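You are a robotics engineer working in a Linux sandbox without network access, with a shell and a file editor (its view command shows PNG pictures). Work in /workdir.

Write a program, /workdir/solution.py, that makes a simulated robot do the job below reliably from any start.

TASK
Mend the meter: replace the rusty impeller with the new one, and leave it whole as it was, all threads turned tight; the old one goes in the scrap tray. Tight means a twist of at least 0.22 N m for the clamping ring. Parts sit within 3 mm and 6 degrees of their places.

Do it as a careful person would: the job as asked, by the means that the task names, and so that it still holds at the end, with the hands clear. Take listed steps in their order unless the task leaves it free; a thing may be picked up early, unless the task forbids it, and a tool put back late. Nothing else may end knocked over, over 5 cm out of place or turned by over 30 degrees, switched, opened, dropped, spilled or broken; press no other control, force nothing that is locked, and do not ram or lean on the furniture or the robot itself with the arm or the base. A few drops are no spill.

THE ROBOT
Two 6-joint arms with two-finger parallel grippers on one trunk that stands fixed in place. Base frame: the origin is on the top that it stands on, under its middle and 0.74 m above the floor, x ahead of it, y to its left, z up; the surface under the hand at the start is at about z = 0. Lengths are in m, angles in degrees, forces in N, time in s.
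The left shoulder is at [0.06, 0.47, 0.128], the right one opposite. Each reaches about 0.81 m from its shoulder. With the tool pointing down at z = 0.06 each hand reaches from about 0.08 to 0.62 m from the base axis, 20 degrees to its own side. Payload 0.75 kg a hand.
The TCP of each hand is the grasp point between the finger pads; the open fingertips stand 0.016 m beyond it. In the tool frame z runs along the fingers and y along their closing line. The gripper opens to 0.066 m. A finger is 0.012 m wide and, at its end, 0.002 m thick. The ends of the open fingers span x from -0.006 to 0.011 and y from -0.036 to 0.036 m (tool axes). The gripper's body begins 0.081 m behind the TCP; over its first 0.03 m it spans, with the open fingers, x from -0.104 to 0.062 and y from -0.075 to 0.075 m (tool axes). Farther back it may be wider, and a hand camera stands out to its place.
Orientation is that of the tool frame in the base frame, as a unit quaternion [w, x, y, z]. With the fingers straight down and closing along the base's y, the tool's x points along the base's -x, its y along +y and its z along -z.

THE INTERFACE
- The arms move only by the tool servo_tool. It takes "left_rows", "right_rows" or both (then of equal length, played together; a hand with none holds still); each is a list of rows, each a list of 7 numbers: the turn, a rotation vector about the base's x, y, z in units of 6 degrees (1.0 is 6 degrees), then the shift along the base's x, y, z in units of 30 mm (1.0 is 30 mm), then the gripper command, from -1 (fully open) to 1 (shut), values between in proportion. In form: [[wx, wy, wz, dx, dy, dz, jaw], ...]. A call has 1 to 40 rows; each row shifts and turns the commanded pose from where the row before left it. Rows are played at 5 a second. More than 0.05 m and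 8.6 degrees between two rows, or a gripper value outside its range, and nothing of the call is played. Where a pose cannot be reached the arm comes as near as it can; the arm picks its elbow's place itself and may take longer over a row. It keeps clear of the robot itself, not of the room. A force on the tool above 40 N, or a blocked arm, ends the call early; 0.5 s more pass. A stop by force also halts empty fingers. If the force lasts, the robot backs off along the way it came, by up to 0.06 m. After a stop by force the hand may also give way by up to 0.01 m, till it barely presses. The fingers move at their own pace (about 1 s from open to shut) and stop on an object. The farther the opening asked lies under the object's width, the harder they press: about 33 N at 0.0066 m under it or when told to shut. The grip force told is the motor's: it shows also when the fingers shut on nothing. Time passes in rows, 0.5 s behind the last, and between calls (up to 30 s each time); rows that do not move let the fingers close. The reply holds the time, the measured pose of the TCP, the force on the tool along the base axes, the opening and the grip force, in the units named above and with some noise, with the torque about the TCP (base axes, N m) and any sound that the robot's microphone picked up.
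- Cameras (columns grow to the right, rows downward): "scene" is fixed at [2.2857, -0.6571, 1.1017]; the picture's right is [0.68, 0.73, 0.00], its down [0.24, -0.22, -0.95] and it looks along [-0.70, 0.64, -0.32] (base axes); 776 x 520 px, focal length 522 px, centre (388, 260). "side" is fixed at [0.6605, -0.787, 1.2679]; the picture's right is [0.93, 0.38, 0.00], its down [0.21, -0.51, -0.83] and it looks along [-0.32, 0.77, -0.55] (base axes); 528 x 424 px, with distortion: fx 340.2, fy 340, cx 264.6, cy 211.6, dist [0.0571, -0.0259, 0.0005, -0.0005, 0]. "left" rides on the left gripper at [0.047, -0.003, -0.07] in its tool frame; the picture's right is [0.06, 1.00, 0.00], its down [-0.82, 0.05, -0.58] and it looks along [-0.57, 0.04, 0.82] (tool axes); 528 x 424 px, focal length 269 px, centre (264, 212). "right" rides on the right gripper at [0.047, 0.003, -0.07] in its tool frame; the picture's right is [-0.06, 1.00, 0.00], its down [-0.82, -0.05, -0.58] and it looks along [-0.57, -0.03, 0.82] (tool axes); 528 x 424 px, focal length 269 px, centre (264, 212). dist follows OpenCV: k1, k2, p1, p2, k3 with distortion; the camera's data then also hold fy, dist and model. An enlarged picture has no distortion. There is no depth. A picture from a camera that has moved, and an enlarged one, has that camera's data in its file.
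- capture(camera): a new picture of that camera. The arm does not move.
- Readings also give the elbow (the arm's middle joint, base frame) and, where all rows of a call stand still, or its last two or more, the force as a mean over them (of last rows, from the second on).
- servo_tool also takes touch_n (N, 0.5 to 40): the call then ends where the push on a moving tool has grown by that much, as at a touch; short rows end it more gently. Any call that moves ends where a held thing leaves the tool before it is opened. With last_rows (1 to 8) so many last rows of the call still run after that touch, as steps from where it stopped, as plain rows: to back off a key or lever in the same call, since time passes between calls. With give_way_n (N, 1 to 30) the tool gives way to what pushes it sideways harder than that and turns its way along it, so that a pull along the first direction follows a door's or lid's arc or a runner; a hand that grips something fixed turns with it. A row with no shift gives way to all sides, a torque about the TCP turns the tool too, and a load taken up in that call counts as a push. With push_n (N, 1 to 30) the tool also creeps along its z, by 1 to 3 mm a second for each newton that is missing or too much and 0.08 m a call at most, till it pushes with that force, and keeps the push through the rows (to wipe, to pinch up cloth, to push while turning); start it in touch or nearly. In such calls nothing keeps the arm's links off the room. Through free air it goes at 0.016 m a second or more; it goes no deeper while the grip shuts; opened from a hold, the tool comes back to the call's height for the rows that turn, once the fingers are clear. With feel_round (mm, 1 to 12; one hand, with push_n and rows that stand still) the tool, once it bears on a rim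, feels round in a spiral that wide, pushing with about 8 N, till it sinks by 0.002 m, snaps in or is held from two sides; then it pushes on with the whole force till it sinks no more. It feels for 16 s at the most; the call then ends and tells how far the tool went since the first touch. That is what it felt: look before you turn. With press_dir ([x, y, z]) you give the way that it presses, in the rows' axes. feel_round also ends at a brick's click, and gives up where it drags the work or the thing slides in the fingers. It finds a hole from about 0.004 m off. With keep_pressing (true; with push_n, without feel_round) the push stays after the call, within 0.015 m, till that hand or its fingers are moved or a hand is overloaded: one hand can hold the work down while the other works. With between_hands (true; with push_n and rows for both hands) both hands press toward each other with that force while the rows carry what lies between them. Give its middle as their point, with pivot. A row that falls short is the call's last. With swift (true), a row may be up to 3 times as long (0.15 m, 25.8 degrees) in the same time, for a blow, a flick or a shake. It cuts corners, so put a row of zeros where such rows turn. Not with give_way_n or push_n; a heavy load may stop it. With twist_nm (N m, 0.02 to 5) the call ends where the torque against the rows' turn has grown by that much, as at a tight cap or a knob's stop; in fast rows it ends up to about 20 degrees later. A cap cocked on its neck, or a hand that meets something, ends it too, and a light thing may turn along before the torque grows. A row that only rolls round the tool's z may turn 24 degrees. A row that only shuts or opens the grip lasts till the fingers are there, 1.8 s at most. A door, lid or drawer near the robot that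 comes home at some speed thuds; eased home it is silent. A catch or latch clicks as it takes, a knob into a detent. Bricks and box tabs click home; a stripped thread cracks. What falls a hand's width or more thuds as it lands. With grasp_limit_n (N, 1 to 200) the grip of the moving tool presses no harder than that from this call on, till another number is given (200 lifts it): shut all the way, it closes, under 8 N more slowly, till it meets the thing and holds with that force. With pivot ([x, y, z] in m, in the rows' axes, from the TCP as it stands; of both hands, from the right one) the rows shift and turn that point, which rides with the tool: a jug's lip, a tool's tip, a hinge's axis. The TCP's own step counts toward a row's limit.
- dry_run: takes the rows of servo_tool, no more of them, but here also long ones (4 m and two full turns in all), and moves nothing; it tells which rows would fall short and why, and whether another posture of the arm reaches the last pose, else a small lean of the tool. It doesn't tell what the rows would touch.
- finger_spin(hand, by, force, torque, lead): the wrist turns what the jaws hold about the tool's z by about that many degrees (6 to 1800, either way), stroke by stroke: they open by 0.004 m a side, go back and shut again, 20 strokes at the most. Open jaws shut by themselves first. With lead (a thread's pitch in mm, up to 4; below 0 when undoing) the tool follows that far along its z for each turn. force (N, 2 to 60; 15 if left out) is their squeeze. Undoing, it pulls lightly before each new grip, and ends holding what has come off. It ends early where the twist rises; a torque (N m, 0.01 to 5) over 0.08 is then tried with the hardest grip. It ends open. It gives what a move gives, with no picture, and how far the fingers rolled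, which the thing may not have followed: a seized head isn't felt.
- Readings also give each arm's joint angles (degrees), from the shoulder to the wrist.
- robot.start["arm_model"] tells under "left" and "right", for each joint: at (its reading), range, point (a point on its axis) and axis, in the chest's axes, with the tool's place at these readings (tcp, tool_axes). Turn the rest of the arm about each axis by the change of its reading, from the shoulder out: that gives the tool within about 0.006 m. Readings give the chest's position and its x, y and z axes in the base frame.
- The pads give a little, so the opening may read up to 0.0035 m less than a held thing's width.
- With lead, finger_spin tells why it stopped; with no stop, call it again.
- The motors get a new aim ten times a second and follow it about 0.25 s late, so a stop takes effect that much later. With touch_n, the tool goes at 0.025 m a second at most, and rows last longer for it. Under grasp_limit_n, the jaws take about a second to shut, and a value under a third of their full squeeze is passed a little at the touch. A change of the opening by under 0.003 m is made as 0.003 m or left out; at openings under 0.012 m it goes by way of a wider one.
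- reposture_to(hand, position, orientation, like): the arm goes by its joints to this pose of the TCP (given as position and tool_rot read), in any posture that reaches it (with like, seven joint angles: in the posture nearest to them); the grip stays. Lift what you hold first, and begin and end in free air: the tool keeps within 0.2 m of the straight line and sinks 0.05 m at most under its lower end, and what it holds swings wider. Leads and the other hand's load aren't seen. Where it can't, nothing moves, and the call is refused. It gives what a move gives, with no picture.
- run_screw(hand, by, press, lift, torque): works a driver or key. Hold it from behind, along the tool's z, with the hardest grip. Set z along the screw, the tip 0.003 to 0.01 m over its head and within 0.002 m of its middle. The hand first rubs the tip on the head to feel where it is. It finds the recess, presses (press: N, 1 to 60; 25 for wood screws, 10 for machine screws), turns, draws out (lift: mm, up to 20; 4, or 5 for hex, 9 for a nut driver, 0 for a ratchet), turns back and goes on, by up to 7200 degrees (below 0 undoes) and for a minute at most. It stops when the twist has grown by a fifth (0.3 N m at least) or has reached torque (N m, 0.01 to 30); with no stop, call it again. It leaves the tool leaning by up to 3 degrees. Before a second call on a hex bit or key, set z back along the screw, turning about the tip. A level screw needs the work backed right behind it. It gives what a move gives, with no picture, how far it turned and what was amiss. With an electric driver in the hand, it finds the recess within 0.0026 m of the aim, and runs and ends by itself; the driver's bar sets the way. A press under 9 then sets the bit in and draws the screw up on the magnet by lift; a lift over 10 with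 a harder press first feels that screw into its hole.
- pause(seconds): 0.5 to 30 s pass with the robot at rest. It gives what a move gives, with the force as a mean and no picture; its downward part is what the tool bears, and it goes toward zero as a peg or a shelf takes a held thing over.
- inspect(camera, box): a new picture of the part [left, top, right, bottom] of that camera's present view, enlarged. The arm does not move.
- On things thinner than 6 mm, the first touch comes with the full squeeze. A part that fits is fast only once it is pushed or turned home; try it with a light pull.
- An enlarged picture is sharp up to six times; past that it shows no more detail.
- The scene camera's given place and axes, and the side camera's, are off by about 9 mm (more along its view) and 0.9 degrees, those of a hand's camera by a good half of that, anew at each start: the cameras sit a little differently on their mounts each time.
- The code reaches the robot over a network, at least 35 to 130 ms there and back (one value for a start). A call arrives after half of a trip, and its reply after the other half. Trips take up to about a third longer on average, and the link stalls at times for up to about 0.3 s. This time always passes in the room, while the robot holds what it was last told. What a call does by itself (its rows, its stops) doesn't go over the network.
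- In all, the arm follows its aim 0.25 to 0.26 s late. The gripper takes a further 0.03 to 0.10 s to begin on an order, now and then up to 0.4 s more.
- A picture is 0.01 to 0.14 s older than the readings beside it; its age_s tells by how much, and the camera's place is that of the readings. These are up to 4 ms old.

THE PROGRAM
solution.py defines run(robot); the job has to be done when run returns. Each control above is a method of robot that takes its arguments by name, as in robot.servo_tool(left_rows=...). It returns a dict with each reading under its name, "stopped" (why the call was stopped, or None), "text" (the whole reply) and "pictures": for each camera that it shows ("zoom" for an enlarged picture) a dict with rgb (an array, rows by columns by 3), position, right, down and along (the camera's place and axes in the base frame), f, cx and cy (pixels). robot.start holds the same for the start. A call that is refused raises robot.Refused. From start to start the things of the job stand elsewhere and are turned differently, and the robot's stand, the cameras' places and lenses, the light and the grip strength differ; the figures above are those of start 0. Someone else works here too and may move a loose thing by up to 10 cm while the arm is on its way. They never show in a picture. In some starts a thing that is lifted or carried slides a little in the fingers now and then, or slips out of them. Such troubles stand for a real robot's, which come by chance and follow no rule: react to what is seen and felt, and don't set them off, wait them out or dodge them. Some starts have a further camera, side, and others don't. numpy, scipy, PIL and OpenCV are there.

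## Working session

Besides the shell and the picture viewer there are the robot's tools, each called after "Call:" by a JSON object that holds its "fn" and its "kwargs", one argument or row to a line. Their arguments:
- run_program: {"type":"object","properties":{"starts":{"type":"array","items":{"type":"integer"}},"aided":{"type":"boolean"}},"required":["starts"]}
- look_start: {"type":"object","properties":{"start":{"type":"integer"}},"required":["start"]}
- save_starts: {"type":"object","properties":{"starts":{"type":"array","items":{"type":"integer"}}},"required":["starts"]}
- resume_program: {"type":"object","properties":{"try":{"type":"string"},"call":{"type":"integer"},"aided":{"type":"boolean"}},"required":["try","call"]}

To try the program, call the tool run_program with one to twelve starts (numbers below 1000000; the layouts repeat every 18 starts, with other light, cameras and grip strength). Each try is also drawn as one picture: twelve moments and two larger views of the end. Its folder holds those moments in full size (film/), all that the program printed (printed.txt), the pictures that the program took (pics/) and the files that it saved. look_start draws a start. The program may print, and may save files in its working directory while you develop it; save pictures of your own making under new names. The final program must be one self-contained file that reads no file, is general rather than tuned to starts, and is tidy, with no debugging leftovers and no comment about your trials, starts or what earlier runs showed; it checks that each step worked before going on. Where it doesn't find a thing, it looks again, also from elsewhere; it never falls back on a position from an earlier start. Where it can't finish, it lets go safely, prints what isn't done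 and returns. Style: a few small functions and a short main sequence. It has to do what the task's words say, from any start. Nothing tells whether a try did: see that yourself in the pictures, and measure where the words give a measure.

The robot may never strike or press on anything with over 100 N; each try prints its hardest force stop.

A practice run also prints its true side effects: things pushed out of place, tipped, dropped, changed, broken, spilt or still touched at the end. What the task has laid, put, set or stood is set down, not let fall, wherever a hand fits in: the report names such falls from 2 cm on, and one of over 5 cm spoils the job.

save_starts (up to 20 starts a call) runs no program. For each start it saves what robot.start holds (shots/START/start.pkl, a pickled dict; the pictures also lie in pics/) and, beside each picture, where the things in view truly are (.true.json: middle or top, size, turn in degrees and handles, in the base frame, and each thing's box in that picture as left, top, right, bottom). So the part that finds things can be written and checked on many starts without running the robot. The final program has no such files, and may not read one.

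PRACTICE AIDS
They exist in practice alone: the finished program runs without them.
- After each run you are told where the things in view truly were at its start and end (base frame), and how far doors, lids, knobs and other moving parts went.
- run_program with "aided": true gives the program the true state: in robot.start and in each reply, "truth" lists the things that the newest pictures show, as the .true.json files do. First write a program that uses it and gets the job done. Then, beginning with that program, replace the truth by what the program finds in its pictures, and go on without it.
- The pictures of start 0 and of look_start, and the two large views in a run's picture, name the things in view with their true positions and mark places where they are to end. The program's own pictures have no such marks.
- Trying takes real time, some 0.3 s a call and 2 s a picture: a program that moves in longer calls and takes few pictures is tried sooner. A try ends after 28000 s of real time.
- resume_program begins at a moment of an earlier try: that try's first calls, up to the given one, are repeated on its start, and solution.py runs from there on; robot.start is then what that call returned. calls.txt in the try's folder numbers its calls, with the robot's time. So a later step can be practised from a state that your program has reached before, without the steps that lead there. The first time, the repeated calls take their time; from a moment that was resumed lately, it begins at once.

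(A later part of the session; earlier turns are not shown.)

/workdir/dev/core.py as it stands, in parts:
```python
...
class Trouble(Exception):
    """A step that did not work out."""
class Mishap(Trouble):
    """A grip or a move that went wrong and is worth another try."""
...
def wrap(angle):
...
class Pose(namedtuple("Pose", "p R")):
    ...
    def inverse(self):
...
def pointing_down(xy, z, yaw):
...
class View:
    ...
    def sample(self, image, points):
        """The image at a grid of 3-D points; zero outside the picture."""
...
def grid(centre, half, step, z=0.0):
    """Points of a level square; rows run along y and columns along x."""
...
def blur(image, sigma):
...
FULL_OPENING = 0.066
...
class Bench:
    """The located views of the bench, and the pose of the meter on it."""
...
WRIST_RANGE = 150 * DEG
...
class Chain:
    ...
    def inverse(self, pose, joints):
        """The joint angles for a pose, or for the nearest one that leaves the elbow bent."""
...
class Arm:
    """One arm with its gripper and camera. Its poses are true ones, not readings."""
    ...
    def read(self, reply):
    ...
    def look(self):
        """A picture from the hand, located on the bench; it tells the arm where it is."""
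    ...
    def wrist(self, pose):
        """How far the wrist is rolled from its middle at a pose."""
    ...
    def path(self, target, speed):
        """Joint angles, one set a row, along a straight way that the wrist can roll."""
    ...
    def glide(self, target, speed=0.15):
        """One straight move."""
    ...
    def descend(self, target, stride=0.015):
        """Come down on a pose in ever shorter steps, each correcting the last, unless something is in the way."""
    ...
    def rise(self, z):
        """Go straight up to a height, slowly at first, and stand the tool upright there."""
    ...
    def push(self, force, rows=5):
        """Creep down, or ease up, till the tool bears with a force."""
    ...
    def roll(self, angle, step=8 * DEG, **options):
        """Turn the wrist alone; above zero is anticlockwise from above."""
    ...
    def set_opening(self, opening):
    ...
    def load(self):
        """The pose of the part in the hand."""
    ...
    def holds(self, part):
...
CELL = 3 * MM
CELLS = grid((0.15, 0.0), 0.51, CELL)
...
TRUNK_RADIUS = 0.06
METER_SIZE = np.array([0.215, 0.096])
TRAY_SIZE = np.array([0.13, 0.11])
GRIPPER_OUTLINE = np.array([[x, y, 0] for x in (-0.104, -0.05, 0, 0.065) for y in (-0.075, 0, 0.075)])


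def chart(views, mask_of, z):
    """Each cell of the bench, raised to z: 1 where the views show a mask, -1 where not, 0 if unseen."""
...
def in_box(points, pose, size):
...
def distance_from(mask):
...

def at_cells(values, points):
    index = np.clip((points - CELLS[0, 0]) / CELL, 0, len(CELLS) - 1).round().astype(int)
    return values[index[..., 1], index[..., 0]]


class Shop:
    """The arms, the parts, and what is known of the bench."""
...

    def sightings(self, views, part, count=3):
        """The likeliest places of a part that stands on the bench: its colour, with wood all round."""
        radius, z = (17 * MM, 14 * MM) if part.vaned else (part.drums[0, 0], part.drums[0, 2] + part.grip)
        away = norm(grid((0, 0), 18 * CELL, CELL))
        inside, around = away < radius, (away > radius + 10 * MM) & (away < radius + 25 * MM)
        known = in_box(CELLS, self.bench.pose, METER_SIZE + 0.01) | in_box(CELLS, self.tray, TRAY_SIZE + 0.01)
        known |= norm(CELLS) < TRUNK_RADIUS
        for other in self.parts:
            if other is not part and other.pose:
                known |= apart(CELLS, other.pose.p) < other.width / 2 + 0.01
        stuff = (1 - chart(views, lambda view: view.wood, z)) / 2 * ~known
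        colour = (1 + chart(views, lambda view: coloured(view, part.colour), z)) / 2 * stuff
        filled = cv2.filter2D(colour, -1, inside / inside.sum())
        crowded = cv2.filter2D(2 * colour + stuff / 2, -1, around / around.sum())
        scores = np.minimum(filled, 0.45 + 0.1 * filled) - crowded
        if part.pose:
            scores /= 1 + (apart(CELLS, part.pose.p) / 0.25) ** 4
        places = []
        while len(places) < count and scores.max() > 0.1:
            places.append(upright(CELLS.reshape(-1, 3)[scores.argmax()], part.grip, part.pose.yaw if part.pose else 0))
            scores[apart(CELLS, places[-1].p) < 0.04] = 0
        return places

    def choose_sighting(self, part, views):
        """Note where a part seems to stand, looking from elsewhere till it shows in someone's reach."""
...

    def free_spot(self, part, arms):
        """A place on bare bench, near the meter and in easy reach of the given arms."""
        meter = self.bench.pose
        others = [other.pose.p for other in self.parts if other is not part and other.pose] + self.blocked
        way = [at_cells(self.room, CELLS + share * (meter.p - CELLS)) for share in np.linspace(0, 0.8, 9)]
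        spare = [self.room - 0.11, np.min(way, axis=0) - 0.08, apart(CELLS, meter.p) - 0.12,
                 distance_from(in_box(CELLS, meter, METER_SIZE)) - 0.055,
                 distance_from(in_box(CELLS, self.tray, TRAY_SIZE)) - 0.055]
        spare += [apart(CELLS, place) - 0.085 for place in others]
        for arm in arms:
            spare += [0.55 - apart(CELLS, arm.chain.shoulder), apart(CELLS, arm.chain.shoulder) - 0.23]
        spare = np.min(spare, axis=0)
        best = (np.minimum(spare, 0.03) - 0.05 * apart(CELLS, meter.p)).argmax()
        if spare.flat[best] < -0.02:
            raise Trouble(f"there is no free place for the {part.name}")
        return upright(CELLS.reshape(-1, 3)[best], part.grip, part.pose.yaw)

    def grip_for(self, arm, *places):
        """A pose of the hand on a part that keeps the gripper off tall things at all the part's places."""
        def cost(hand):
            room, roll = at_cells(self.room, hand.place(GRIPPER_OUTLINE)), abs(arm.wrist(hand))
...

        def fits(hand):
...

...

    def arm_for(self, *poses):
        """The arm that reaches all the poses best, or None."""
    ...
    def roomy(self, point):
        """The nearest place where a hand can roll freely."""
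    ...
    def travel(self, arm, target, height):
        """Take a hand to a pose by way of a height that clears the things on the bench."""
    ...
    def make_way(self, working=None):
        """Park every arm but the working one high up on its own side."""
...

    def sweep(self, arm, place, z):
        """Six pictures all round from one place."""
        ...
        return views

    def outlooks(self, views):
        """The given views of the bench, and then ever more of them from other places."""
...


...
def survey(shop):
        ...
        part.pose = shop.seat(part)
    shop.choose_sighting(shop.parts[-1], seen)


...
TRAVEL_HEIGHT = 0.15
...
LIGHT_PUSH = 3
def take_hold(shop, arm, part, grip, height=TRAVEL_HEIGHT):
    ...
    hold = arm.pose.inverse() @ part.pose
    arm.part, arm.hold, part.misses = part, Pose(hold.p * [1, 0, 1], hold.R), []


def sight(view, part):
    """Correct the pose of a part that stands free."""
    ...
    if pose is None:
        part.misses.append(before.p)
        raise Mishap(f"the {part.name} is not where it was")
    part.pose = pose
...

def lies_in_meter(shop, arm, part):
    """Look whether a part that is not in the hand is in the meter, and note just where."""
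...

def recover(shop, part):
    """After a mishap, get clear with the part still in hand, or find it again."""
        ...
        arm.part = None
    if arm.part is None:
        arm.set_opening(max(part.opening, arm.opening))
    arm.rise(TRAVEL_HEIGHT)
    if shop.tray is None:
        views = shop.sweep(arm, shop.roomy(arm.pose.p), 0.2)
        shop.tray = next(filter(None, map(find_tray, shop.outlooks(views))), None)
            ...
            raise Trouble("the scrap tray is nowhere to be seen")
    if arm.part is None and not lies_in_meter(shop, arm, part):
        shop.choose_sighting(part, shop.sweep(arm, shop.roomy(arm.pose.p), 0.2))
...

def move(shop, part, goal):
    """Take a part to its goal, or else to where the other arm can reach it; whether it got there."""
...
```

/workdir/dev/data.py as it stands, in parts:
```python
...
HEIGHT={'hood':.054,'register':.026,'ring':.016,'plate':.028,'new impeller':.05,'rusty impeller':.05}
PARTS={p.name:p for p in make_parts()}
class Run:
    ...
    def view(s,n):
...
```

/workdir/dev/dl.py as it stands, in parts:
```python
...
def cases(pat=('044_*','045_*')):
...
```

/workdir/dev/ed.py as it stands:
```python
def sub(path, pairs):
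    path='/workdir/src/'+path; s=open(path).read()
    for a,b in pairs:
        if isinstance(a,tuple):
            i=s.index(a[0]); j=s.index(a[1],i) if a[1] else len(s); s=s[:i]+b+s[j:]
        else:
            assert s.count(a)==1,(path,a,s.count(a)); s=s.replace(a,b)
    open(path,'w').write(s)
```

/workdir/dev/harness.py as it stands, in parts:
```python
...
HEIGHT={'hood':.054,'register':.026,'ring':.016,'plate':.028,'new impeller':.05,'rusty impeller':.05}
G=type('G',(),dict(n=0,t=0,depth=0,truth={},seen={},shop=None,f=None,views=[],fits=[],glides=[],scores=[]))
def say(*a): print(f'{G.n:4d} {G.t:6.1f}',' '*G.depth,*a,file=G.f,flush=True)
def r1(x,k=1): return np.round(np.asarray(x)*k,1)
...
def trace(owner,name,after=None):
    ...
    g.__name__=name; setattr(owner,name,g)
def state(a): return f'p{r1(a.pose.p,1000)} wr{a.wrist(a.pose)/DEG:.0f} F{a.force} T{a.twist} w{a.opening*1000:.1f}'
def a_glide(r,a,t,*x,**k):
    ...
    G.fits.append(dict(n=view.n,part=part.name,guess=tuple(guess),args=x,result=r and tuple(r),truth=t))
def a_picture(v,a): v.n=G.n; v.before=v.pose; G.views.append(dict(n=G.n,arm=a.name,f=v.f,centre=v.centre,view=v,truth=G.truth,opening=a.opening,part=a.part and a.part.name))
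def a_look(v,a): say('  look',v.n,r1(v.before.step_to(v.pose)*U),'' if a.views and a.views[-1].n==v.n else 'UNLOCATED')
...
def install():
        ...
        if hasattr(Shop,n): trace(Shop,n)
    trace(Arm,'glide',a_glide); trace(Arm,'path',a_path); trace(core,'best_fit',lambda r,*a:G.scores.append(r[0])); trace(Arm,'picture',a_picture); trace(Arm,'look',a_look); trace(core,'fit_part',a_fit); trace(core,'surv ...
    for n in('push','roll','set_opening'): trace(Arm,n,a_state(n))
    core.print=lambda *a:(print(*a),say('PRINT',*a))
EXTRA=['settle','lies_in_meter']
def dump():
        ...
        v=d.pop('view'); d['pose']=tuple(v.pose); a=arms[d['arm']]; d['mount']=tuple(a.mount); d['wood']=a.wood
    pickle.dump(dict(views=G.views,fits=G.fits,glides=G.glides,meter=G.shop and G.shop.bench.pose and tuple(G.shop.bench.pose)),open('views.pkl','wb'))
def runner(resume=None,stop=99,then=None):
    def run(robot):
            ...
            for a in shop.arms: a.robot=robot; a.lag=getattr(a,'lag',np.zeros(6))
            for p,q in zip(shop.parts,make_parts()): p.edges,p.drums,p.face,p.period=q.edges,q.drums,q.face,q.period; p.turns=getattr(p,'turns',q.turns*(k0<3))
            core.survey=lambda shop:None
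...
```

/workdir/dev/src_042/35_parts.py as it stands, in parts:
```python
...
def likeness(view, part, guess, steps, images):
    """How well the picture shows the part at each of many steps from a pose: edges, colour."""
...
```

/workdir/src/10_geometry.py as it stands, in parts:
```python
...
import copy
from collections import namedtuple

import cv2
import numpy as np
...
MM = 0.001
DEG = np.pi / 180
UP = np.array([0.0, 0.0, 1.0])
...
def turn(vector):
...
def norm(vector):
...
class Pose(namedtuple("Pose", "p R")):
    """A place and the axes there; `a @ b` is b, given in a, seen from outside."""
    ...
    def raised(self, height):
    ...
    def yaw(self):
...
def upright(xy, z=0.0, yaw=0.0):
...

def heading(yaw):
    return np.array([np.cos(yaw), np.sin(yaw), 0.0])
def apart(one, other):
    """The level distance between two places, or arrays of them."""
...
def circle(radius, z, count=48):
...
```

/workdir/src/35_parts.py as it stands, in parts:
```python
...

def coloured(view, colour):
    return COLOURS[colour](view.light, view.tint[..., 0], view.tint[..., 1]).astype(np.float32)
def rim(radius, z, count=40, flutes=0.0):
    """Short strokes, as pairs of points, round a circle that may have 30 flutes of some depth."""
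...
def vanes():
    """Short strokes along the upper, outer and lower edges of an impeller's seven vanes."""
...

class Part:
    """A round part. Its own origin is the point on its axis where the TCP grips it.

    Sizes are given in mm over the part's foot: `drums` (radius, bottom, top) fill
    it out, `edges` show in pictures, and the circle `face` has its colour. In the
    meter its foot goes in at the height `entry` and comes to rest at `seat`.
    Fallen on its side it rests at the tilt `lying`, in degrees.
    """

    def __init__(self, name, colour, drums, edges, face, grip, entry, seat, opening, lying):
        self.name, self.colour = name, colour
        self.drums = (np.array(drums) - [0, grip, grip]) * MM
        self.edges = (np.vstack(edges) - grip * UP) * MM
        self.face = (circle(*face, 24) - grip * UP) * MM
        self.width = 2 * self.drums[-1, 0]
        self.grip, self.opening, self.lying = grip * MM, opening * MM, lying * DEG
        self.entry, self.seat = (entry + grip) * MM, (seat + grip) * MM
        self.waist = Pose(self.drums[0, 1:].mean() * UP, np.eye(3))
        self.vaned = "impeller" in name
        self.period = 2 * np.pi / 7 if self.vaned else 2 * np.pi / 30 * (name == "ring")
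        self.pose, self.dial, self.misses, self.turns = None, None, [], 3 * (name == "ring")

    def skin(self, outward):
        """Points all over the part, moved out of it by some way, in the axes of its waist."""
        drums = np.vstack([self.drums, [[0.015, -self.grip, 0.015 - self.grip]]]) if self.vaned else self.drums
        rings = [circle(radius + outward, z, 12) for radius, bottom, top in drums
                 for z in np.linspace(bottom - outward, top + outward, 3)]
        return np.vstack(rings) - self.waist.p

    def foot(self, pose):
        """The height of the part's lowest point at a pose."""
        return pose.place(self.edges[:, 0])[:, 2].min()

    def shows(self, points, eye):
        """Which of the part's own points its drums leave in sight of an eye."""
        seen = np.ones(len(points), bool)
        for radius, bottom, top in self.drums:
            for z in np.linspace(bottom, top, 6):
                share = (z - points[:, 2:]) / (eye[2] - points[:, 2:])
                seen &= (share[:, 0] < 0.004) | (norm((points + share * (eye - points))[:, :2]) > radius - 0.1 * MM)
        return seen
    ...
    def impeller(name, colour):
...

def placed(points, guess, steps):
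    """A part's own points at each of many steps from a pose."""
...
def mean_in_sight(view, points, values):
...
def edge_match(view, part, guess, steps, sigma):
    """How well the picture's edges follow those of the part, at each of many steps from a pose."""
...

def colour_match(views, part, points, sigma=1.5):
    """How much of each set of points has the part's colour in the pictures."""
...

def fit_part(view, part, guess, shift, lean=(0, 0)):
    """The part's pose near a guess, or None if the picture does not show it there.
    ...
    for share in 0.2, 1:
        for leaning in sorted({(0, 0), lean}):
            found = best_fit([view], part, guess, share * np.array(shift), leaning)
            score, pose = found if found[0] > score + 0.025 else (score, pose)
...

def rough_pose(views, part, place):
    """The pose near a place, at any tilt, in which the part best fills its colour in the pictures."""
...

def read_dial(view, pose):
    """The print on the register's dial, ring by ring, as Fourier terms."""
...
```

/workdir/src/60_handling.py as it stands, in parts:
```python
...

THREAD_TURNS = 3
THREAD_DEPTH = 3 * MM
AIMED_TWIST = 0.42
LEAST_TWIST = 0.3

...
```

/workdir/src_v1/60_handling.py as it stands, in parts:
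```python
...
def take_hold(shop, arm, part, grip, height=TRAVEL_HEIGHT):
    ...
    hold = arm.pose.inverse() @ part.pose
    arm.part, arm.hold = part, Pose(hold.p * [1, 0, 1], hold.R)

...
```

```bash
cd /workdir/dev && python3 - <<'E'
from ed import sub
sub('10_geometry.py',[("from collections import namedtuple\n","from collections import namedtuple\nfrom functools import lru_cache\n"),
('''def heading(yaw):''','''def leaning(angle):
    """A turn about the y axis: the hand's closing line."""
    return Pose(np.zeros(3), turn([0, angle, 0]))


def heading(yaw):''')])
sub('35_parts.py',[
(("class Part:","def placed"),'''class Part:
    """A round part. Its own origin is the point on its axis where the TCP grips it.

    Sizes are given in mm over the part's foot: `drums` (radius, bottom, top, bore)
    fill it out, `edges` show from above and `underside` from below, and the circle
    `face` has its colour. In the meter its foot goes in at the height `entry` and
    comes to rest at `seat`. On its side it rests at the tilt `lying`, in degrees.
    """

    def __init__(self, name, colour, drums, edges, underside, face, grip, opening, entry, seat, lying, spokes=0):
        self.name, self.colour = name, colour
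        self.drums = (np.array(drums) - [0, grip, grip, 0]) * MM
        self.edges, self.underside = ((np.vstack(strokes) - grip * UP) * MM for strokes in (edges, underside))
        self.face = (circle(*face, 24) - grip * UP) * MM
        self.width = 2 * self.drums[-1, 0]
        self.grip, self.opening, self.lying = grip * MM, opening * MM, lying * DEG
        self.entry, self.seat = (entry + grip) * MM, (seat + grip) * MM
        self.vaned = "impeller" in name
        self.period = 2 * np.pi / spokes if spokes else 0
        self.pose, self.dial, self.misses, self.turns = None, None, [], 0

    def shows(self, points, eye):
        """Which of the part's own points its drums leave in sight of an eye."""
        seen = np.ones(len(points), bool)
        for radius, bottom, top, bore in self.drums:
            for z in np.linspace(bottom, top, 6):
                share = (z - points[:, 2:]) / (eye[2] - points[:, 2:])
                out = norm((points + share * (eye - points))[:, :2])
                seen &= (share[:, 0] < 0.004) | (out > radius - 0.1 * MM) | (out < bore)
        return seen

    def fallen(self):
        """The same part as it is handled after a fall: seen from all sides, and gripped by its first drum."""
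        model, waist = copy.copy(self), self.drums[0, 1:3].mean()
        model.drums = self.drums - [0, waist, waist, 0]
        model.edges = np.vstack([self.edges, self.underside]) - waist * UP
        model.face = model.edges[::3, 0] * 0.92
        model.grip, model.width, model.dial = self.grip + waist, 2 * self.drums[0, 0], None
        model.opening = min(model.width + 0.02, FULL_OPENING)
        return model

    def foot(self, pose):
        """The height of the part's lowest point at a pose."""
        return pose.place(self.edges[:, 0])[:, 2].min()

    def resting(self, place, tilt, yaw):
        """The part's pose on the bench at a tilt, with its top leaning toward a yaw."""
        pose = upright(place, 0, yaw) @ leaning(tilt)
        return pose.raised(-self.foot(pose))


def make_parts():
    """The parts of the meter from the top down, and the new impeller."""
    hood = Part("hood", "blue", drums=[(32.1, 0, 28, 0), (27.4, 28, 54, 0)],
                edges=[rim(27.4, 54), rim(20.6, 54), rim(32.1, 29), rim(32.3, 0)], underside=[rim(29.6, 0)],
                face=(24, 54), grip=50, opening=66, entry=100, seat=50, lying=100)
    register = Part("register", "white", drums=[(23.6, 0, 24, 0)],
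                    edges=[rim(22.5, 26), rim(23.75, 24.5), rim(23.8, 0, 60)], underside=[rim(12.2, 0, 60)],
                    face=(20.5, 26), grip=21, opening=66, entry=84, seat=74, lying=90)
    ring = Part("ring", "brass", drums=[(28.5, 0, 15, 25.5), (28.5, 13.5, 15, 16)],
                edges=[rim(28.2, 15.8, 120, 0.35), rim(16, 16, 120, 0.2), rim(28.7, 1, 60)],
                underside=[rim(26.3, 0, 120, 0.35), rim(16, 13, 60)],
                face=(19.5, 16), grip=19, opening=66, entry=84, seat=58, lying=90, spokes=30)
    plate = Part("plate", "slate", drums=[(21.8, 2, 8.5, 0), (11, 8.5, 25.5, 0)],
                 edges=[rim(10, 27.7), rim(11.4, 25.8), rim(11.5, 8.7), rim(21.8, 9, 60), rim(21.8, 2)],
                 underside=[rim(8, 0)], face=(7, 28), grip=30, opening=44, entry=78, seat=56, lying=122)
    impellers = [Part(name, colour, drums=[(3.8, 17, 42, 0), (5.5, 42, 50, 0)],
                      edges=[rim(5.5, 50, 28), rim(5.7, 44.5, 24), rim(5.9, 42.5, 24), rim(3.9, 16, 12), vanes()],
                      underside=[[[[*spot[:2], z], [*spot[:2], z + 1]] for spot in circle(3.9, 0, 6) for z in (22, 30)]],
                      face=(3, 50), grip=52, opening=32, entry=66, seat=28, lying=107, spokes=7)
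                 for name, colour in (("rusty impeller", "rust"), ("new impeller", "white"))]
    ring.turns = THREAD_TURNS
    return [hood, register, ring, plate, *impellers]


@lru_cache(12)
def slopes(view, sigma):
    """The products of the picture's slopes across and down, summed over its colours."""
    logs = np.log(blur(view.rgb, sigma) + 12) * sigma
    down, across = np.gradient(logs, axis=(0, 1))
    return np.dstack([(across * across).sum(axis=2), (across * down).sum(axis=2), (down * down).sum(axis=2)])


'''),
(("def colour_match","def fit_part"),'''def likeness(view, part, guess, steps, sigma):
    """How well the picture shows the part at each of many steps from a pose: edges, colour."""
    face = placed(part.face, guess, steps)
    colour = view.sample(blur(coloured(view, part.colour), 1.5), face)
    return edge_match(view, part, guess, steps, sigma), mean_in_sight(view, face, colour)


def best_fit(views, part, guess, shift, lean):
    """How much the pictures look like the part at its best pose near a guess, and that pose."""
    spread = np.r_[np.array(shift) * MM, np.array(lean) * DEG, part.period / 2]
    random = np.random.default_rng(0)
    steps, kept = random.uniform(-1, 1, (3000, 6)) * spread, np.zeros((1, 6))
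    for sigma, shrink in (2.5, 0.2), (2.0, 0.12), (1.5, 0.07), (1.0, 0.04), (1.0, 0.02), (1.0, 0.01):
        steps = np.vstack([kept, steps])
        edges, face = np.mean([likeness(view, part, guess, steps, sigma) for view in views], axis=0)
        order = np.argsort(0.01 * norm(steps[:, :5] / (spread[:5] + 1e-9)) ** 2 - edges - 0.3 * face)
        kept = steps[order[:int(4 + 200 * shrink)]]
        steps = kept[random.integers(len(kept), size=1200)] + random.normal(size=(1200, 6)) * spread * shrink
    return edges[order[0]] * min(0.6 + face[order[0]], 1), guess @ Pose(kept[0, :3], turn(kept[0, 3:] * [1, 1, 0]))


'''),
(("def rough_pose","def read_dial"),'''def fit_fallen(views, part, place):
    """The pose in which a fallen part lies near a place, or None."""
    def merit(fit):
        score, pose = fit
        return score + 0.08 * (pose.tilt > 150 * DEG) - (part.foot(pose) < -5 * MM)

    lies = [(0, 0), (np.pi, 0)] + [(part.lying, yaw * DEG) for yaw in range(0, 360, 45)]
    fits = [best_fit(views, part, part.resting(place, *lie).raised(place[2]), (16, 16, 16), (24, 24)) for lie in lies]
    fits = [best_fit(views, part, pose, (4, 4, 4), (9, 9)) for _, pose in sorted(fits, key=lambda fit: -fit[0])[:4]]
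    return sorted(fits, key=merit)[::-1]


'''),
("def coloured(view","THREAD_TURNS = 3\n\n\ndef coloured(view"),
])
sub('60_handling.py',[("THREAD_TURNS = 3\n","")])
E
sed -i 's/^}\n\n\nTHREAD/}\nTHREAD/' ../src/35_parts.py; python3 build.py; cat > t.py <<'E'
from dl import *
import sys
from multiprocessing import Pool
C=[c for c in cases() if c['close'] and (len(sys.argv)<2 or any(a in c['id'] for a in sys.argv[1:]))]
def mid(p,pose): return pose.place([0,0,HEIGHT[p.name]/2-p.grip])
def one(i):
    c=C[i]; p=PARTS[c['part']].fallen(); t=c['truth']; vs=[c['R'].view(n) for n in c['close']]; t0=time.time()
    place=np.array(t['centre'])+np.random.default_rng(i).uniform(-1,1,3)*.006; place[2]=0.004
    res=fit_fallen(vs[::2],p,place)
    s=f"{c['id']} {t['tilt']:3d} "+' | '.join(f"{a:.2f} t{b.tilt/DEG:.0f} f{p.foot(b)*1000:.0f}" for a,b in res[:3])
    b=res[0][1]; ok=abs(b.tilt/DEG-t['tilt'])<7 and norm(mid(p,b)-t['centre'])<.009
    return s+('' if ok else '  BAD'),time.time()-t0
with Pool(2) as P: out=P.map(one,range(len(C)),1)
for s in sorted(out,key=lambda s:s[0][3:6]): print(s[0])
print(np.mean([o[1:] for o in out],axis=0))
E
time OMP_NUM_THREADS=1 python3 t.py 400 401 402 407 409 410 411 413
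```

```text
401hoo 100 0.52 t99 f-1 | 0.52 t99 f-1 | 0.36 t69 f-6
402hoo 100 0.49 t101 f-0 | 0.48 t100 f-0 | 0.35 t78 f-7
407hoo 100 0.45 t99 f-1 | 0.44 t106 f-1 | 0.41 t72 f-6
409hoo  13 0.71 t13 f0 | 0.42 t174 f-7 | 0.36 t159 f-13
410hoo   0 0.74 t1 f-1 | 0.48 t173 f-11 | 0.43 t148 f-19
411hoo 180 0.66 t179 f-1 | 0.46 t12 f1 | 0.48 t142 f-9
401new 107 0.35 t107 f-1 | 0.35 t107 f-1 | 0.19 t104 f2
409new 107 0.30 t108 f-1 | 0.30 t108 f-1 | 0.30 t109 f-1
410new 107 0.32 t108 f-2 | 0.32 t107 f-2 | 0.28 t91 f2
413new 107 0.27 t109 f-0 | 0.27 t109 f-0 | 0.22 t85 f-9
400pla  90 0.38 t95 f-1 | 0.38 t96 f0 | 0.26 t144 f4
401pla 122 0.59 t123 f-0 | 0.59 t123 f-1 | 0.59 t123 f-0
402pla 122 0.54 t124 f-1 | 0.54 t123 f-0 | 0.54 t123 f-1
407pla 122 0.57 t123 f-0 | 0.57 t123 f-0 | 0.57 t123 f-0
409pla 180 0.70 t175 f-2 | 0.70 t174 f-2 | 0.69 t173 f-2
410pla 122 0.60 t123 f-0 | 0.59 t123 f-0 | 0.59 t123 f-0
411pla 122 0.58 t123 f-1 | 0.58 t124 f-1 | 0.58 t123 f-0
413pla 122 0.52 t123 f-1 | 0.52 t123 f-1 | 0.52 t123 f-1
401reg 180 0.74 t179 f-2 | 0.68 t0 f2 | 0.36 t42 f-9
402reg   0 0.71 t1 f0 | 0.42 t175 f-4 | 0.28 t86 f-12
407reg 164 0.74 t164 f-1 | 0.70 t14 f2 | 0.37 t43 f-7
409reg 180 0.74 t179 f-1 | 0.68 t1 f2 | 0.42 t32 f1
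410reg 180 0.75 t180 f-2 | 0.71 t2 f1 | 0.51 t27 f-4
411reg  90 0.52 t90 f-0 | 0.52 t90 f-0 | 0.37 t90 f1
413reg 180 0.68 t179 f-1 | 0.64 t3 f2 | 0.57 t155 f-9
400rin 168 0.56 t169 f1 | 0.53 t14 f-2 | 0.40 t34 f-7
401rin   0 0.59 t1 f-0 | 0.42 t172 f4 | 0.37 t27 f-4
402rin   0 0.57 t2 f-0 | 0.43 t175 f5 | 0.33 t150 f-5
409rin   0 0.58 t2 f-1 | 0.43 t172 f5 | 0.34 t151 f-5
410rin   0 0.57 t3 f-2 | 0.42 t177 f5 | 0.32 t155 f-0
413rin 180 0.54 t178 f-1 | 0.37 t150 f-2 | 0.54 t4 f-8
400rus 107 0.28 t87 f0 | 0.25 t108 f-2 | 0.24 t108 f-2  BAD
401rus 107 0.27 t108 f-2 | 0.27 t108 f-2 | 0.22 t85 f-19
402rus 107 0.26 t107 f-2 | 0.25 t108 f-2 | 0.21 t101 f-22
407rus 107 0.28 t108 f-2 | 0.27 t108 f-2 | 0.18 t98 f-3
409rus   0 0.39 t1 f-2 | 0.19 t161 f-22 | 0.17 t83 f-9
410rus 107 0.34 t114 f-0 | 0.34 t114 f-0 | 0.21 t150 f1  BAD
411rus 180 0.35 t180 f-3 | 0.39 t2 f32 | 0.17 t88 f9
413rus 107 0.24 t108 f-2 | 0.24 t108 f-2 | 0.18 t92 f-2
[16.8086]
real	5m37.012s
user	10m34.906s
sys	0m15.353s
```

```bash
cd /workdir/dev && cat > t1.py <<'E'
from dl import *
import sys
def fake(c):
    s=Shop.__new__(Shop); s.bench=Bench(); s.bench.pose=c['meter']; s.tray=Pose(*c['tray']); s.parts=make_parts(); s.room=c['room']
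    for p in s.parts:
        p.pose=Pose(*c['others'][p.name]) if p.name in c['others'] else upright(c['at'],p.grip)
    return s,[p for p in s.parts if p.name==c['part']][0]
if __name__=='__main__':
  for c in sorted(cases(),key=lambda c:c['part']):
    t=c['truth']
    if not t or t['centre'][2]<0: continue
    s,p=fake(c); vs=[c['R'].view(n) for n in c['far']]
    e=[int(apart(q.p,t['centre'])*1000) for q in s.sightings(vs,p)]
    if not e or e[0]>12 or len(e)>1: print(c['id'],t['tilt'],'d%.0f'%(100*apart(t['centre'],c['at'])),e,'' if e and min(e)<16 else 'MISS')
E
python3 t1.py
```

```text
401hoo 100 d45 [] MISS
402hoo 100 d31 [] MISS
411hoo 180 d19 [] MISS
401new 107 d15 [12, 350] 
403new 0 d8 [5, 59] 
406new 107 d23 [22, 462] MISS
408new 107 d18 [12, 264] 
409new 107 d19 [1, 415] 
412new 0 d8 [] MISS
400pla 90 d4 [2, 222] 
401pla 122 d12 [8, 286] 
402pla 122 d13 [9, 271] 
403pla 122 d4 [4, 267] 
405pla 0 d7 [1, 267] 
406pla 122 d27 [3, 226] 
407pla 122 d2 [7, 215] 
408pla 0 d2 [5, 239] 
409pla 180 d11 [3, 325] 
410pla 122 d3 [5, 318] 
411pla 122 d1 [3, 255] 
412pla 122 d34 [569] MISS
413pla 122 d3 [5, 223] 
401reg 180 d5 [5, 211] 
402reg 0 d7 [5, 179] 
404reg 0 d2 [5, 181] 
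406reg 0 d4 [7, 306, 187] 
409reg 180 d5 [5, 214] 
410reg 180 d10 [3, 231] 
411reg 90 d5 [2, 286] 
412reg 0 d3 [5, 216] 
401rus 107 d24 [15] 
403rus 0 d23 [13] 
```

```bash
cd /workdir/dev && python3 - <<'E'
from ed import sub
sub('35_parts.py',[
(("def fit_fallen(","def read_dial"),'''def fit_fallen(views, part, place):
    """The pose, at any tilt, in which a fallen part lies near a place on what bears it, or None."""
    def merit(fit):
        score, pose = fit
        borne = -6 * MM < part.foot(pose) - place[2] < 18 * MM
        return borne * (score + 0.08 * (pose.tilt > 150 * DEG))

    lies = [(0, 0), (np.pi, 0)] + [(part.lying, yaw * DEG) for yaw in range(0, 360, 45)]
    fits = [best_fit(views, part, part.resting(place, *lie), (16, 16, 16), (24, 24)) for lie in lies]
    fits = [best_fit(views, part, pose, (4, 4, 4), (9, 9)) for _, pose in sorted(fits, key=merit)[-3:]]
    best = max(fits, key=merit)
    return best[1] if merit(best) > (0.2 if part.vaned else 0.36) else None


'''),
(("    def resting(","def make_parts"),'''    def resting(self, place, tilt, yaw):
        """The part's pose on top of a place, with its axis tilted toward a yaw."""
        pose = upright(place, 0, yaw) @ leaning(tilt)
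        return pose.raised(place[2] - self.foot(pose))


'''),
("        self.pose, self.dial, self.misses, self.turns = None, None, [], 0","        self.pose, self.dial, self.turns = None, None, 0"),
("}\n\n\nTHREAD_TURNS = 3","}\nTHREAD_TURNS = 3"),
("share * np.array(shift), leaning)","share * np.array(shift), slant)"),("for leaning in sorted","for slant in sorted"),
])
sub('50_survey.py',[
("TRAY_SIZE = ","PIPES_SIZE = np.array([0.2, 0.04])\nTRAY_SIZE = "),
("for y in (-0.075, 0, 0.075)])\n","for y in (-0.075, 0, 0.075)])\nLEANING_OUTLINE = np.array([[x, y, 0] for x in np.arange(-0.135, 0.19, 0.035) for y in (-0.07, -0.035, 0, 0.035, 0.07)])\n"),
(("    def sightings(","    def free_spot("),'''    def others(self, part):
        return [other for other in self.parts if other.name != part.name and other.pose]

    def sightings(self, views, part, count=3):
        """The likeliest places of a part: its colour, best with wood all round."""
        radius, z = (17 * MM, 14 * MM) if part.vaned else (part.drums[0, 0], part.drums[0, 2] + part.grip)
        away = norm(grid((0, 0), 18 * CELL, CELL))
        inside, around = away < radius, (away > radius + 10 * MM) & (away < radius + 25 * MM)
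        meter, tray = in_box(CELLS, self.bench.pose, METER_SIZE + 0.01), in_box(CELLS, self.tray, TRAY_SIZE + 0.01)
        known = meter if part.colour == "slate" else in_box(CELLS, self.bench.pose, PIPES_SIZE)
        known = known | (norm(CELLS) < TRUNK_RADIUS) | (apart(CELLS, self.bench.pose.p) < 0.035)
        for other in self.others(part):
            known |= apart(CELLS, other.pose.p) < other.width / 2 + 0.01
        stuff = (1 - chart(views, lambda view: view.wood, z)) / 2 * ~known
        colour = (1 + chart(views, lambda view: coloured(view, part.colour), z)) / 2 * stuff
        filled = cv2.filter2D(colour, -1, inside / inside.sum())
        crowded = cv2.filter2D(2 * colour + stuff * ~(meter | tray) / 2, -1, around / around.sum())
        scores = np.minimum(filled, 0.45 + 0.1 * filled) - crowded
        scores *= (scores > 0.1) * np.where(meter | tray, 0.3, 1)
        if part.pose:
            scores /= 1 + (apart(CELLS, part.pose.p) / 0.25) ** 4
        places = []
        while len(places) < count and scores.max() > 0:
            places.append(CELLS.reshape(-1, 3)[scores.argmax()])
            scores[apart(CELLS, places[-1]) < 0.04] = 0
        return places

    def likely_places(self, part, views):
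        """Places in someone's reach where a part seems to be; when they run out, more are sought from elsewhere."""
        offered = []
        for seen in self.outlooks(views):
            for place in self.sightings(seen, part):
                if self.arm_for(upright(place, part.grip + 0.06)) and all(apart(place, old) > 0.015 for old in offered):
                    offered.append(place)
                    yield place
        raise Trouble(f"the {part.name} is nowhere to be seen")

    def distance_to(self, pose, size):
        return distance_from(in_box(CELLS, pose, size))

'''),
(("        others = [other.pose.p for","        way = ["),"        others = [other.pose.p for other in self.others(part)] + self.blocked\n"),
("""                 distance_from(in_box(CELLS, meter, METER_SIZE)) - 0.055,
                 distance_from(in_box(CELLS, self.tray, TRAY_SIZE)) - 0.055]
""","""                 box_distance(meter, METER_SIZE) - 0.055, box_distance(self.tray, TRAY_SIZE) - 0.055]
"""),
("""    def distance_to(self, pose, size):
        return distance_from(in_box(CELLS, pose, size))

""",""),
("def at_cells(","def box_distance(pose, size):\n    return distance_from(in_box(CELLS, pose, size))\n\n\ndef at_cells("),
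("    def grip_for(",'''    def turning_place(self, part, arm):
        """A pose of the hand on open bench where it can lean far to both sides of its arm."""
        clear = [self.room, box_distance(self.bench.pose, METER_SIZE), box_distance(self.tray, TRAY_SIZE)]
        clear = np.min(clear + [apart(CELLS, other.pose.p) - other.drums[0, 0] for other in self.others(part)], axis=0)
        hands = [pointing_down(arm.chain.shoulder + reach * heading(bearing), 0, bearing + side * 90 * DEG)
                 for reach in np.arange(0.28, 0.51, 0.02) for bearing in np.arange(0, 360, 3) * DEG for side in (-1, 1)]
        return max(hands, key=lambda hand: np.minimum(at_cells(clear, hand.place(LEANING_OUTLINE)), 0.05).sum())

    def grip_for('''),
(("    def sweep(","    def outlooks("),'''    def sweep(self, arm, place, z, take=Arm.picture):
        """Six pictures all round from one place."""
        way = 1 if arm.wrist(arm.pose) < 0 else -1
        self.travel(arm, pointing_down(place, z, arm.chain.bearing(place) - way * WRIST_RANGE), z)
        views = [take(arm)]
        for _ in range(5):
            arm.roll(way * 60 * DEG)
            views.append(take(arm))
        return views

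'''),
("    shop.choose_sighting(shop.parts[-1], seen)","    new = shop.parts[-1]\n    new.pose = upright(next(shop.likely_places(new, seen)), new.grip)"),
])
sub('60_handling.py',[
("    arm.part, arm.hold, part.misses = part, Pose(hold.p * [1, 0, 1], hold.R), []","    arm.part, arm.hold = part, Pose(hold.p * [1, 0, 1], hold.R)"),
("        part.misses.append(before.p)\n",""),
])
open('/workdir/src/65_fallen.py','w').write('''# ------------------------------------------------- parts that are lost or fallen

PINCH = Pose(np.array([3, 0, 8]) * MM, np.eye(3))
LEAN_BACK, LEAN_OVER = 38 * DEG, -52 * DEG


def places_to_search(shop, arm, part):
    """Where a lost part may lie: back in the meter, about the bench, or on top of the meter."""
    tops = [shop.bench.pose.raised(height - part.grip).p for height in (part.seat, part.entry)]
    if shop.in_meter(part) or apart(arm.pose.p, tops[0]) < 0.08:
        yield from tops
    yield from shop.likely_places(part, shop.sweep(arm, shop.roomy(arm.pose.p), 0.2))


def search(shop, arm, part):
    """Look from all sides at one place after another till a part shows; the arm there, and the part as it lies."""
    fallen, last = part.fallen(), None
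    for place in places_to_search(shop, arm, part):
        if last is None or apart(place, last) > 0.02:
            arm, last = shop.arm_for(upright(place, part.grip + 0.06)), place
            shop.make_way(arm)
            views = shop.sweep(arm, shop.roomy(place), TRAVEL_HEIGHT, Arm.look)
        around = circle(0.04, 0.02)[None] + place
        clear = [view for view in views if view.sample(view.clear, around).mean() > 0.8]
        fallen.pose = fit_fallen(clear[::1 + len(clear) // 5], fallen, place) if clear else None
        if fallen.pose:
            return arm, fallen


def pinching(waist, yaw, lean):
    """The pose of a leaning hand with its fingertips at a fallen part's waist, clear of the bench."""
    return pointing_down(waist, max(waist[2], 10 * MM), yaw) @ leaning(lean) @ PINCH.inverse()


def pinch(arm, fallen, yaw, lean, aside=0.0):
    """Close the fingertips on a fallen part's waist, coming from above or from one side."""
    hand = pinching(fallen.pose.p, yaw, lean)
    arm.descend(Pose(hand.p + aside * heading(yaw), hand.R))
    arm.glide(hand, 0.03)
    arm.set_opening(0)
    if not arm.holds(fallen):
        raise Mishap(f"the fingers missed the fallen {fallen.name}")


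def set_down(shop, arm, fallen, spot, tilt, lean):
    """Lean the hand, lower the pinched part till it bears on the bench at a tilt, and let it go."""
    hand = pinching(fallen.resting(spot.p, tilt, spot.yaw).p, spot.yaw, lean)
    shop.travel(arm, hand.raised(0.025), TRAVEL_HEIGHT)
    arm.descend(hand)
    arm.push(LIGHT_PUSH)
    arm.set_opening(fallen.opening)
    return (arm.pose @ PINCH).p * [1, 1, 0]


def lift_fallen(shop, arm, fallen):
    """Pick up a fallen part from straight above, with the closing line across its axis."""
    axis, bearing = fallen.pose.R[:, 2], arm.chain.bearing(fallen.pose.p)
    yaw = bearing + np.clip(wrap(np.arctan2(axis[1], axis[0]) - bearing), -168 * DEG, 168 * DEG)
    if abs(axis[2]) > np.cos(6 * DEG):
        yaw = shop.grip_for(arm, upright(fallen.pose.p, fallen.pose.p[2])).yaw
    aside = 0.025 * abs(axis[2]) * (fallen.opening - fallen.width < 6 * MM)
    arm.set_opening(fallen.opening)
    shop.travel(arm, pinching(fallen.pose.p + aside * heading(yaw), yaw, 0).raised(0.05), TRAVEL_HEIGHT)
    arm.look()
    pinch(arm, fallen, yaw, 0, aside)
    arm.rise(TRAVEL_HEIGHT)


def stand_up(shop, arm, fallen):
    """Carry a fallen part to open bench and tip it upright, a quarter turn a grip; where it then stands."""
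    spot, tilt, lean = shop.turning_place(fallen, arm), fallen.pose.tilt, 0
    lift_fallen(shop, arm, fallen)
    while True:
        least = tilt - lean + LEAN_OVER
        rest = 0 if least < 35 * DEG else fallen.lying if least < fallen.lying + 10 * DEG else np.pi
        place = set_down(shop, arm, fallen, spot, max(rest, least), max(rest - tilt + lean, LEAN_OVER))
        if rest == 0:
            arm.rise(TRAVEL_HEIGHT)
            return place
        tilt, lean, guess = rest, LEAN_BACK, fallen.resting(place, rest, spot.yaw)
        arm.glide(arm.pose.raised(0.012), 0.04)
        arm.glide(pinching(guess.p, spot.yaw, lean).raised(0.014))
        fallen.pose = fit_part(arm.look(), fallen, guess, (10, 10, 10), (8, 8)) or guess
        pinch(arm, fallen, spot.yaw, lean)
        arm.glide(arm.pose.raised(0.025), 0.04)


def find_again(shop, arm, part):
    """Find a part that is not where it should be, and stand it up if it has fallen over."""
    arm, fallen = search(shop, arm, part)
    top = fallen.pose.place((part.grip - fallen.grip) * UP)
    in_meter = apart(top, shop.bench.pose.p) < 0.01
    if fallen.pose.tilt > (16 if in_meter else 7) * DEG:
        top, in_meter = stand_up(shop, arm, fallen) + part.grip * UP, False
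    part.pose = upright(top, top[2] if in_meter or top[2] > part.grip + 6 * MM else part.grip, part.pose.yaw)
    part.turns *= in_meter


''')
sub('70_main.py',[
(("def lies_in_meter(","def recover("),""),
(("    if arm.part is None and not lies_in_meter","def move("),"    if arm.part is None:\n        find_again(shop, arm, part)\n\n\n"),
])
E
tail -5 ../src/60_handling.py | cat -A | tail -3; head -2 ../src/70_main.py; python3 build.py; python3 t1.py
cat > t.py <<'E'
from data import *
import core
seen=set()
for d in sorted(glob.glob('/workdir/runs/04[13]_*')+glob.glob('/workdir/runs/038_*')):
    k=int(d.split('start')[1])%18
    if k in seen or not os.path.exists(d+'/ck5.pkl'): continue
    seen.add(k); shop=pickle.load(open(d+'/ck5.pkl','rb'))[2]; part=shop.parts[-1]; out=[]
    for arm in shop.arms:
        h=shop.turning_place(part,arm)
        clear = [shop.room, box_distance(shop.bench.pose, METER_SIZE), box_distance(shop.tray, TRAY_SIZE)]
        clear = np.min(clear + [apart(CELLS, other.pose.p) - other.drums[0, 0] for other in shop.others(part)], axis=0)
        out.append(f"{arm.name} {h.p[:2].round(2)} wr{arm.wrist(h)/DEG:.0f} r{apart(h.p,arm.chain.shoulder):.2f} min{at_cells(clear,h.place(LEANING_OUTLINE)).min()*1000:.0f}")
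    print(k,*out)
E
python3 t.py
```

```text
    arm.push(1, 8)$
    if not any("snap" in sound for sound in arm.sounds):$
        raise Mishap("the hood does not snap home")$


401hoo 100 d45 [] MISS
402hoo 100 d31 [] MISS
11 left [0.34 0.47] wr-90 r0.28 min51 right [-0.21 -0.3 ] wr-90 r0.32 min50
12 left [0.  0.2] wr-90 r0.28 min53 right [ 0.34 -0.63] wr-90 r0.32 min54
13 left [0.37 0.61] wr-90 r0.34 min53 right [ 0.06 -0.19] wr-90 r0.28 min49
14 left [-0.04  0.21] wr-90 r0.28 min57 right [ 0.35 -0.6 ] wr90 r0.32 min52
15 left [0.34 0.47] wr-90 r0.28 min111 right [ 0.34 -0.47] wr-90 r0.28 min71
16 left [0.34 0.51] wr-90 r0.28 min61 right [ 0.34 -0.47] wr-90 r0.28 min111
17 left [0.34 0.63] wr90 r0.32 min51 right [-0.01 -0.2 ] wr-90 r0.28 min44
0 left [0.34 0.47] wr-90 r0.28 min117 right [ 0.34 -0.47] wr-90 r0.28 min74
1 left [0.34 0.47] wr-90 r0.28 min111 right [ 0.34 -0.47] wr-90 r0.28 min76
2 left [-0.24  0.27] wr90 r0.36 min56 right [ 0.34 -0.47] wr-90 r0.28 min111
3 left [0.34 0.47] wr-90 r0.28 min114 right [ 0.34 -0.47] wr-90 r0.28 min78
4 left [0.34 0.51] wr-90 r0.28 min61 right [ 0.34 -0.47] wr-90 r0.28 min114
5 left [0.34 0.47] wr-90 r0.28 min63 right [-0.3  -0.29] wr90 r0.40 min53
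10 left [0.36 0.57] wr-90 r0.32 min61 right [ 0.34 -0.47] wr-90 r0.28 min117
6 left [0.34 0.51] wr-90 r0.28 min56 right [ 0.34 -0.47] wr-90 r0.28 min108
7 left [0.34 0.47] wr-90 r0.28 min102 right [ 0.34 -0.47] wr-90 r0.28 min76Traceback (most recent call last):
  File "/workdir/dev/t1.py", line 13, in <module>
    e=[int(apart(q.p,t['centre'])*1000) for q in s.sightings(vs,p)]
                 ^^^
AttributeError: 'numpy.ndarray' object has no attribute 'p'
```

```bash
cd /workdir/dev && python3 - <<'E'
from ed import sub
sub('50_survey.py',[
(("        clear = [self.room, box","    def grip_for("),'''        def merit(hand):
            way = at_cells(self.room, np.linspace(part.pose.p, hand.p, 9)[2:]).min()
            spare = np.minimum(at_cells(clear, hand.place(LEANING_OUTLINE)), 0.04)
            return spare.min() + spare.mean() + min(way, 0.08) - 0.03 * apart(hand.p, part.pose.p)

        clear = [self.room, box_distance(self.bench.pose, METER_SIZE), box_distance(self.tray, TRAY_SIZE)]
        clear = np.min(clear + [apart(CELLS, other.pose.p) - other.drums[0, 0] for other in self.others(part)], axis=0)
        hands = [pointing_down(arm.chain.shoulder + reach * heading(bearing), 0, bearing + side * 90 * DEG)
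                 for reach in np.arange(0.3, 0.49, 0.02) for bearing in np.arange(0, 360, 3) * DEG for side in (-1, 1)]
        return max(hands, key=merit)

''')])
sub('65_fallen.py',[("# ------------------------------------------------- parts that are lost or fallen\n","\n\n# ------------------------------------------------- parts that are lost or fallen\n")])
s=open('/workdir/src/65_fallen.py').read().rstrip()+'\n'; open('/workdir/src/65_fallen.py','w').write(s)
s=open('harness.py').read()
s=s.replace("p.edges,p.drums,p.face,p.period=q.edges,q.drums,q.face,q.period;","p.__dict__.update({k:v for k,v in q.__dict__.items() if k not in('pose','dial','turns')});")
s=s.replace("EXTRA=['settle','lies_in_meter']","EXTRA='settle find_again search stand_up lift_fallen set_down pinch'.split()")
s=s.replace("trace(core,'survey',a_survey)","trace(core,'survey',a_survey); trace(core,'fit_fallen',a_fallen)")
s=s.replace("def a_picture(","""def a_fallen(r,views,part,place):
    t=G.seen.get(part.name); e=t and f"TRUE {t['centre']} tilt {t['tilt']}"
    if t and r: e+=f" err {r1(r.place([0,0,HEIGHT[part.name]/2-part.grip])-t['centre'],1000)} tilt {r.tilt/DEG:.0f} foot {part.foot(r)*1000:.0f}"
    say('FALLEN' if r else 'NOFALLEN',part.name,[v.n for v in views],r1(place,1000),np.round(G.scores[-3:],2),e); G.scores=[]
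    G.fallen.append(dict(ns=[v.n for v in views],part=part.name,place=place,result=r and tuple(r),truth=t))
def a_picture(""").replace("scores=[]))","scores=[],fallen=[]))").replace("dict(views=G.views,","dict(fallen=G.fallen,views=G.views,")
s=s.replace("return f'p{r1(a.pose.p,1000)} wr{a.wrist(a.pose)/DEG:.0f} F","return f'p{r1(a.pose.p,1000)} wr{a.wrist(a.pose)/DEG:.0f}'+(f' lean{180-a.pose.tilt/DEG:.0f}' if a.pose.tilt<3 else '')+f' F")
open('harness.py','w').write(s)
E
python3 build.py; sed -i 's/apart(q.p,/apart(q,/' t1.py; python3 t1.py | grep -v "pla .*\[[0-9], \|reg .*\[[0-9], "; grep CKPT ../runs/045_start41[13]/log.txt
cat >> drops.py <<'E'
def righting(names):
    def then(shop,_):
        for part in shop.parts:
            if part.name[:3] in names:
                try:
                    arm=shop.arm_for(part.pose.raised(.1)); shop.make_way(arm); shop.travel(arm,pointing_down(shop.roomy(part.pose.p),.2,arm.chain.bearing(part.pose.p)),.2)
                    core.find_again(shop,arm,part)
                    arm=shop.working; shop.travel(arm,pointing_down(part.pose.p,.12,arm.pose.yaw),.15); core.sight(arm.look(),part)
                except Trouble as e: say('FAILED',e); arm=shop.working; arm.set_opening(.066); arm.rise(.2)
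    return then
E
cat > ../solution.py <<'E'
import sys; sys.path.insert(0,'/workdir/dev')
from drops import *
run=runner('045_start413/ck5',5,righting(['reg','rin','pla','rus']))
E
```

```text
401hoo 100 d45 [] MISS
402hoo 100 d31 [] MISS
409hoo 13 d4 [7, 506] 
411hoo 180 d19 [] MISS
400new 107 d22 [9, 436, 1010] 
401new 107 d15 [12, 350, 258] 
403new 0 d8 [5, 59, 373] 
404new 107 d12 [5, 121, 294] 
405new 107 d19 [3, 228, 424] 
406new 107 d23 [22, 462, 312] MISS
408new 107 d18 [12, 264, 246] 
409new 107 d19 [1, 413, 250] 
410new 107 d13 [7, 237, 271] 
412new 0 d8 [13, 237, 259] 
413new 107 d15 [8, 71, 127] 
412pla 122 d34 [569, 361, 33] MISS
401rin 0 d5 [5, 221] 
405rin 0 d2 [1, 214] 
410rin 0 d7 [1, 197] 
412rin 0 d0 [6, 230] 
400rus 107 d10 [7, 181] 
401rus 107 d24 [15, 92] 
403rus 0 d23 [13, 35, 550] 
../runs/045_start411/log.txt:  41   62.0  CKPT 0 41
../runs/045_start411/log.txt:  82  116.0  CKPT 1 82
../runs/045_start411/log.txt: 125  172.0  CKPT 2 125
../runs/045_start411/log.txt: 196  305.3  CKPT 3 196
../runs/045_start411/log.txt: 239  361.6  CKPT 4 239
../runs/045_start411/log.txt: 282  419.1  CKPT 5 282
../runs/045_start413/log.txt:  37   61.5  CKPT 0 37
../runs/045_start413/log.txt:  65   99.9  CKPT 1 65
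../runs/045_start413/log.txt: 107  157.4  CKPT 2 107
../runs/045_start413/log.txt: 191  309.9  CKPT 3 191
../runs/045_start413/log.txt: 234  371.0  CKPT 4 234
../runs/045_start413/log.txt: 278  431.5  CKPT 5 278
```

Call:
{"fn": "resume_program", "kwargs": {
  "try": "045_start413",
  "call": 278,
  "aided": true
}}

```text
start 413: the program ran to its end; ended at 935 s after 312 calls; force stops 0; side effects: wm hood on the floor; picture: runs/046_start413/film.png
truly, at the start (base frame, m): new impeller middle [0.255, 0.152, 0.025], turned 21.0 degrees; meter register middle [0.11, 0.244, 0.087], turned -135.0 degrees; meter hood middle [0.11, 0.244, 0.077], turned -135.0 degrees; scrap top [0.17, -0.014, 0.004], turned -135.0 degrees
truly, at the end (base frame, m): new impeller middle [0.255, 0.152, 0.025], turned 21.0 degrees; sealing plate middle [0.532, 0.544, 0.014], turned -131.0 degrees; meter register middle [0.498, 0.324, 0.013], turned -98.0 degrees; clamping ring middle [0.366, 0.369, 0.008], turned 62.0 degrees; meter hood middle [0.302, -0.259, -0.713], turned 20.0 degrees; rusty impeller middle [-0.211, 0.07, 0.014], turned -33.0 degrees; scrap top [0.17, -0.014, 0.004], turned -135.0 degrees; scrap tray middle [0.17, -0.014, 0.015], turned -135.0 degrees
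Stopped: the robot refused a call: row 1 steps farther than a row can; nothing moved. Not done: then hood
The hands are not yet clear: the robot refused a call: row 7 steps farther than a row can; nothing moved
The hands are not yet clear: the robot refused a call: row 7 steps farther than a row can; nothing moved
The hands are not yet clear: the robot refused a call: row 7 steps farther than a row can; nothing moved
The hands are not yet clear: the robot refused a call: row 7 steps farther than a row can; nothing moved
```

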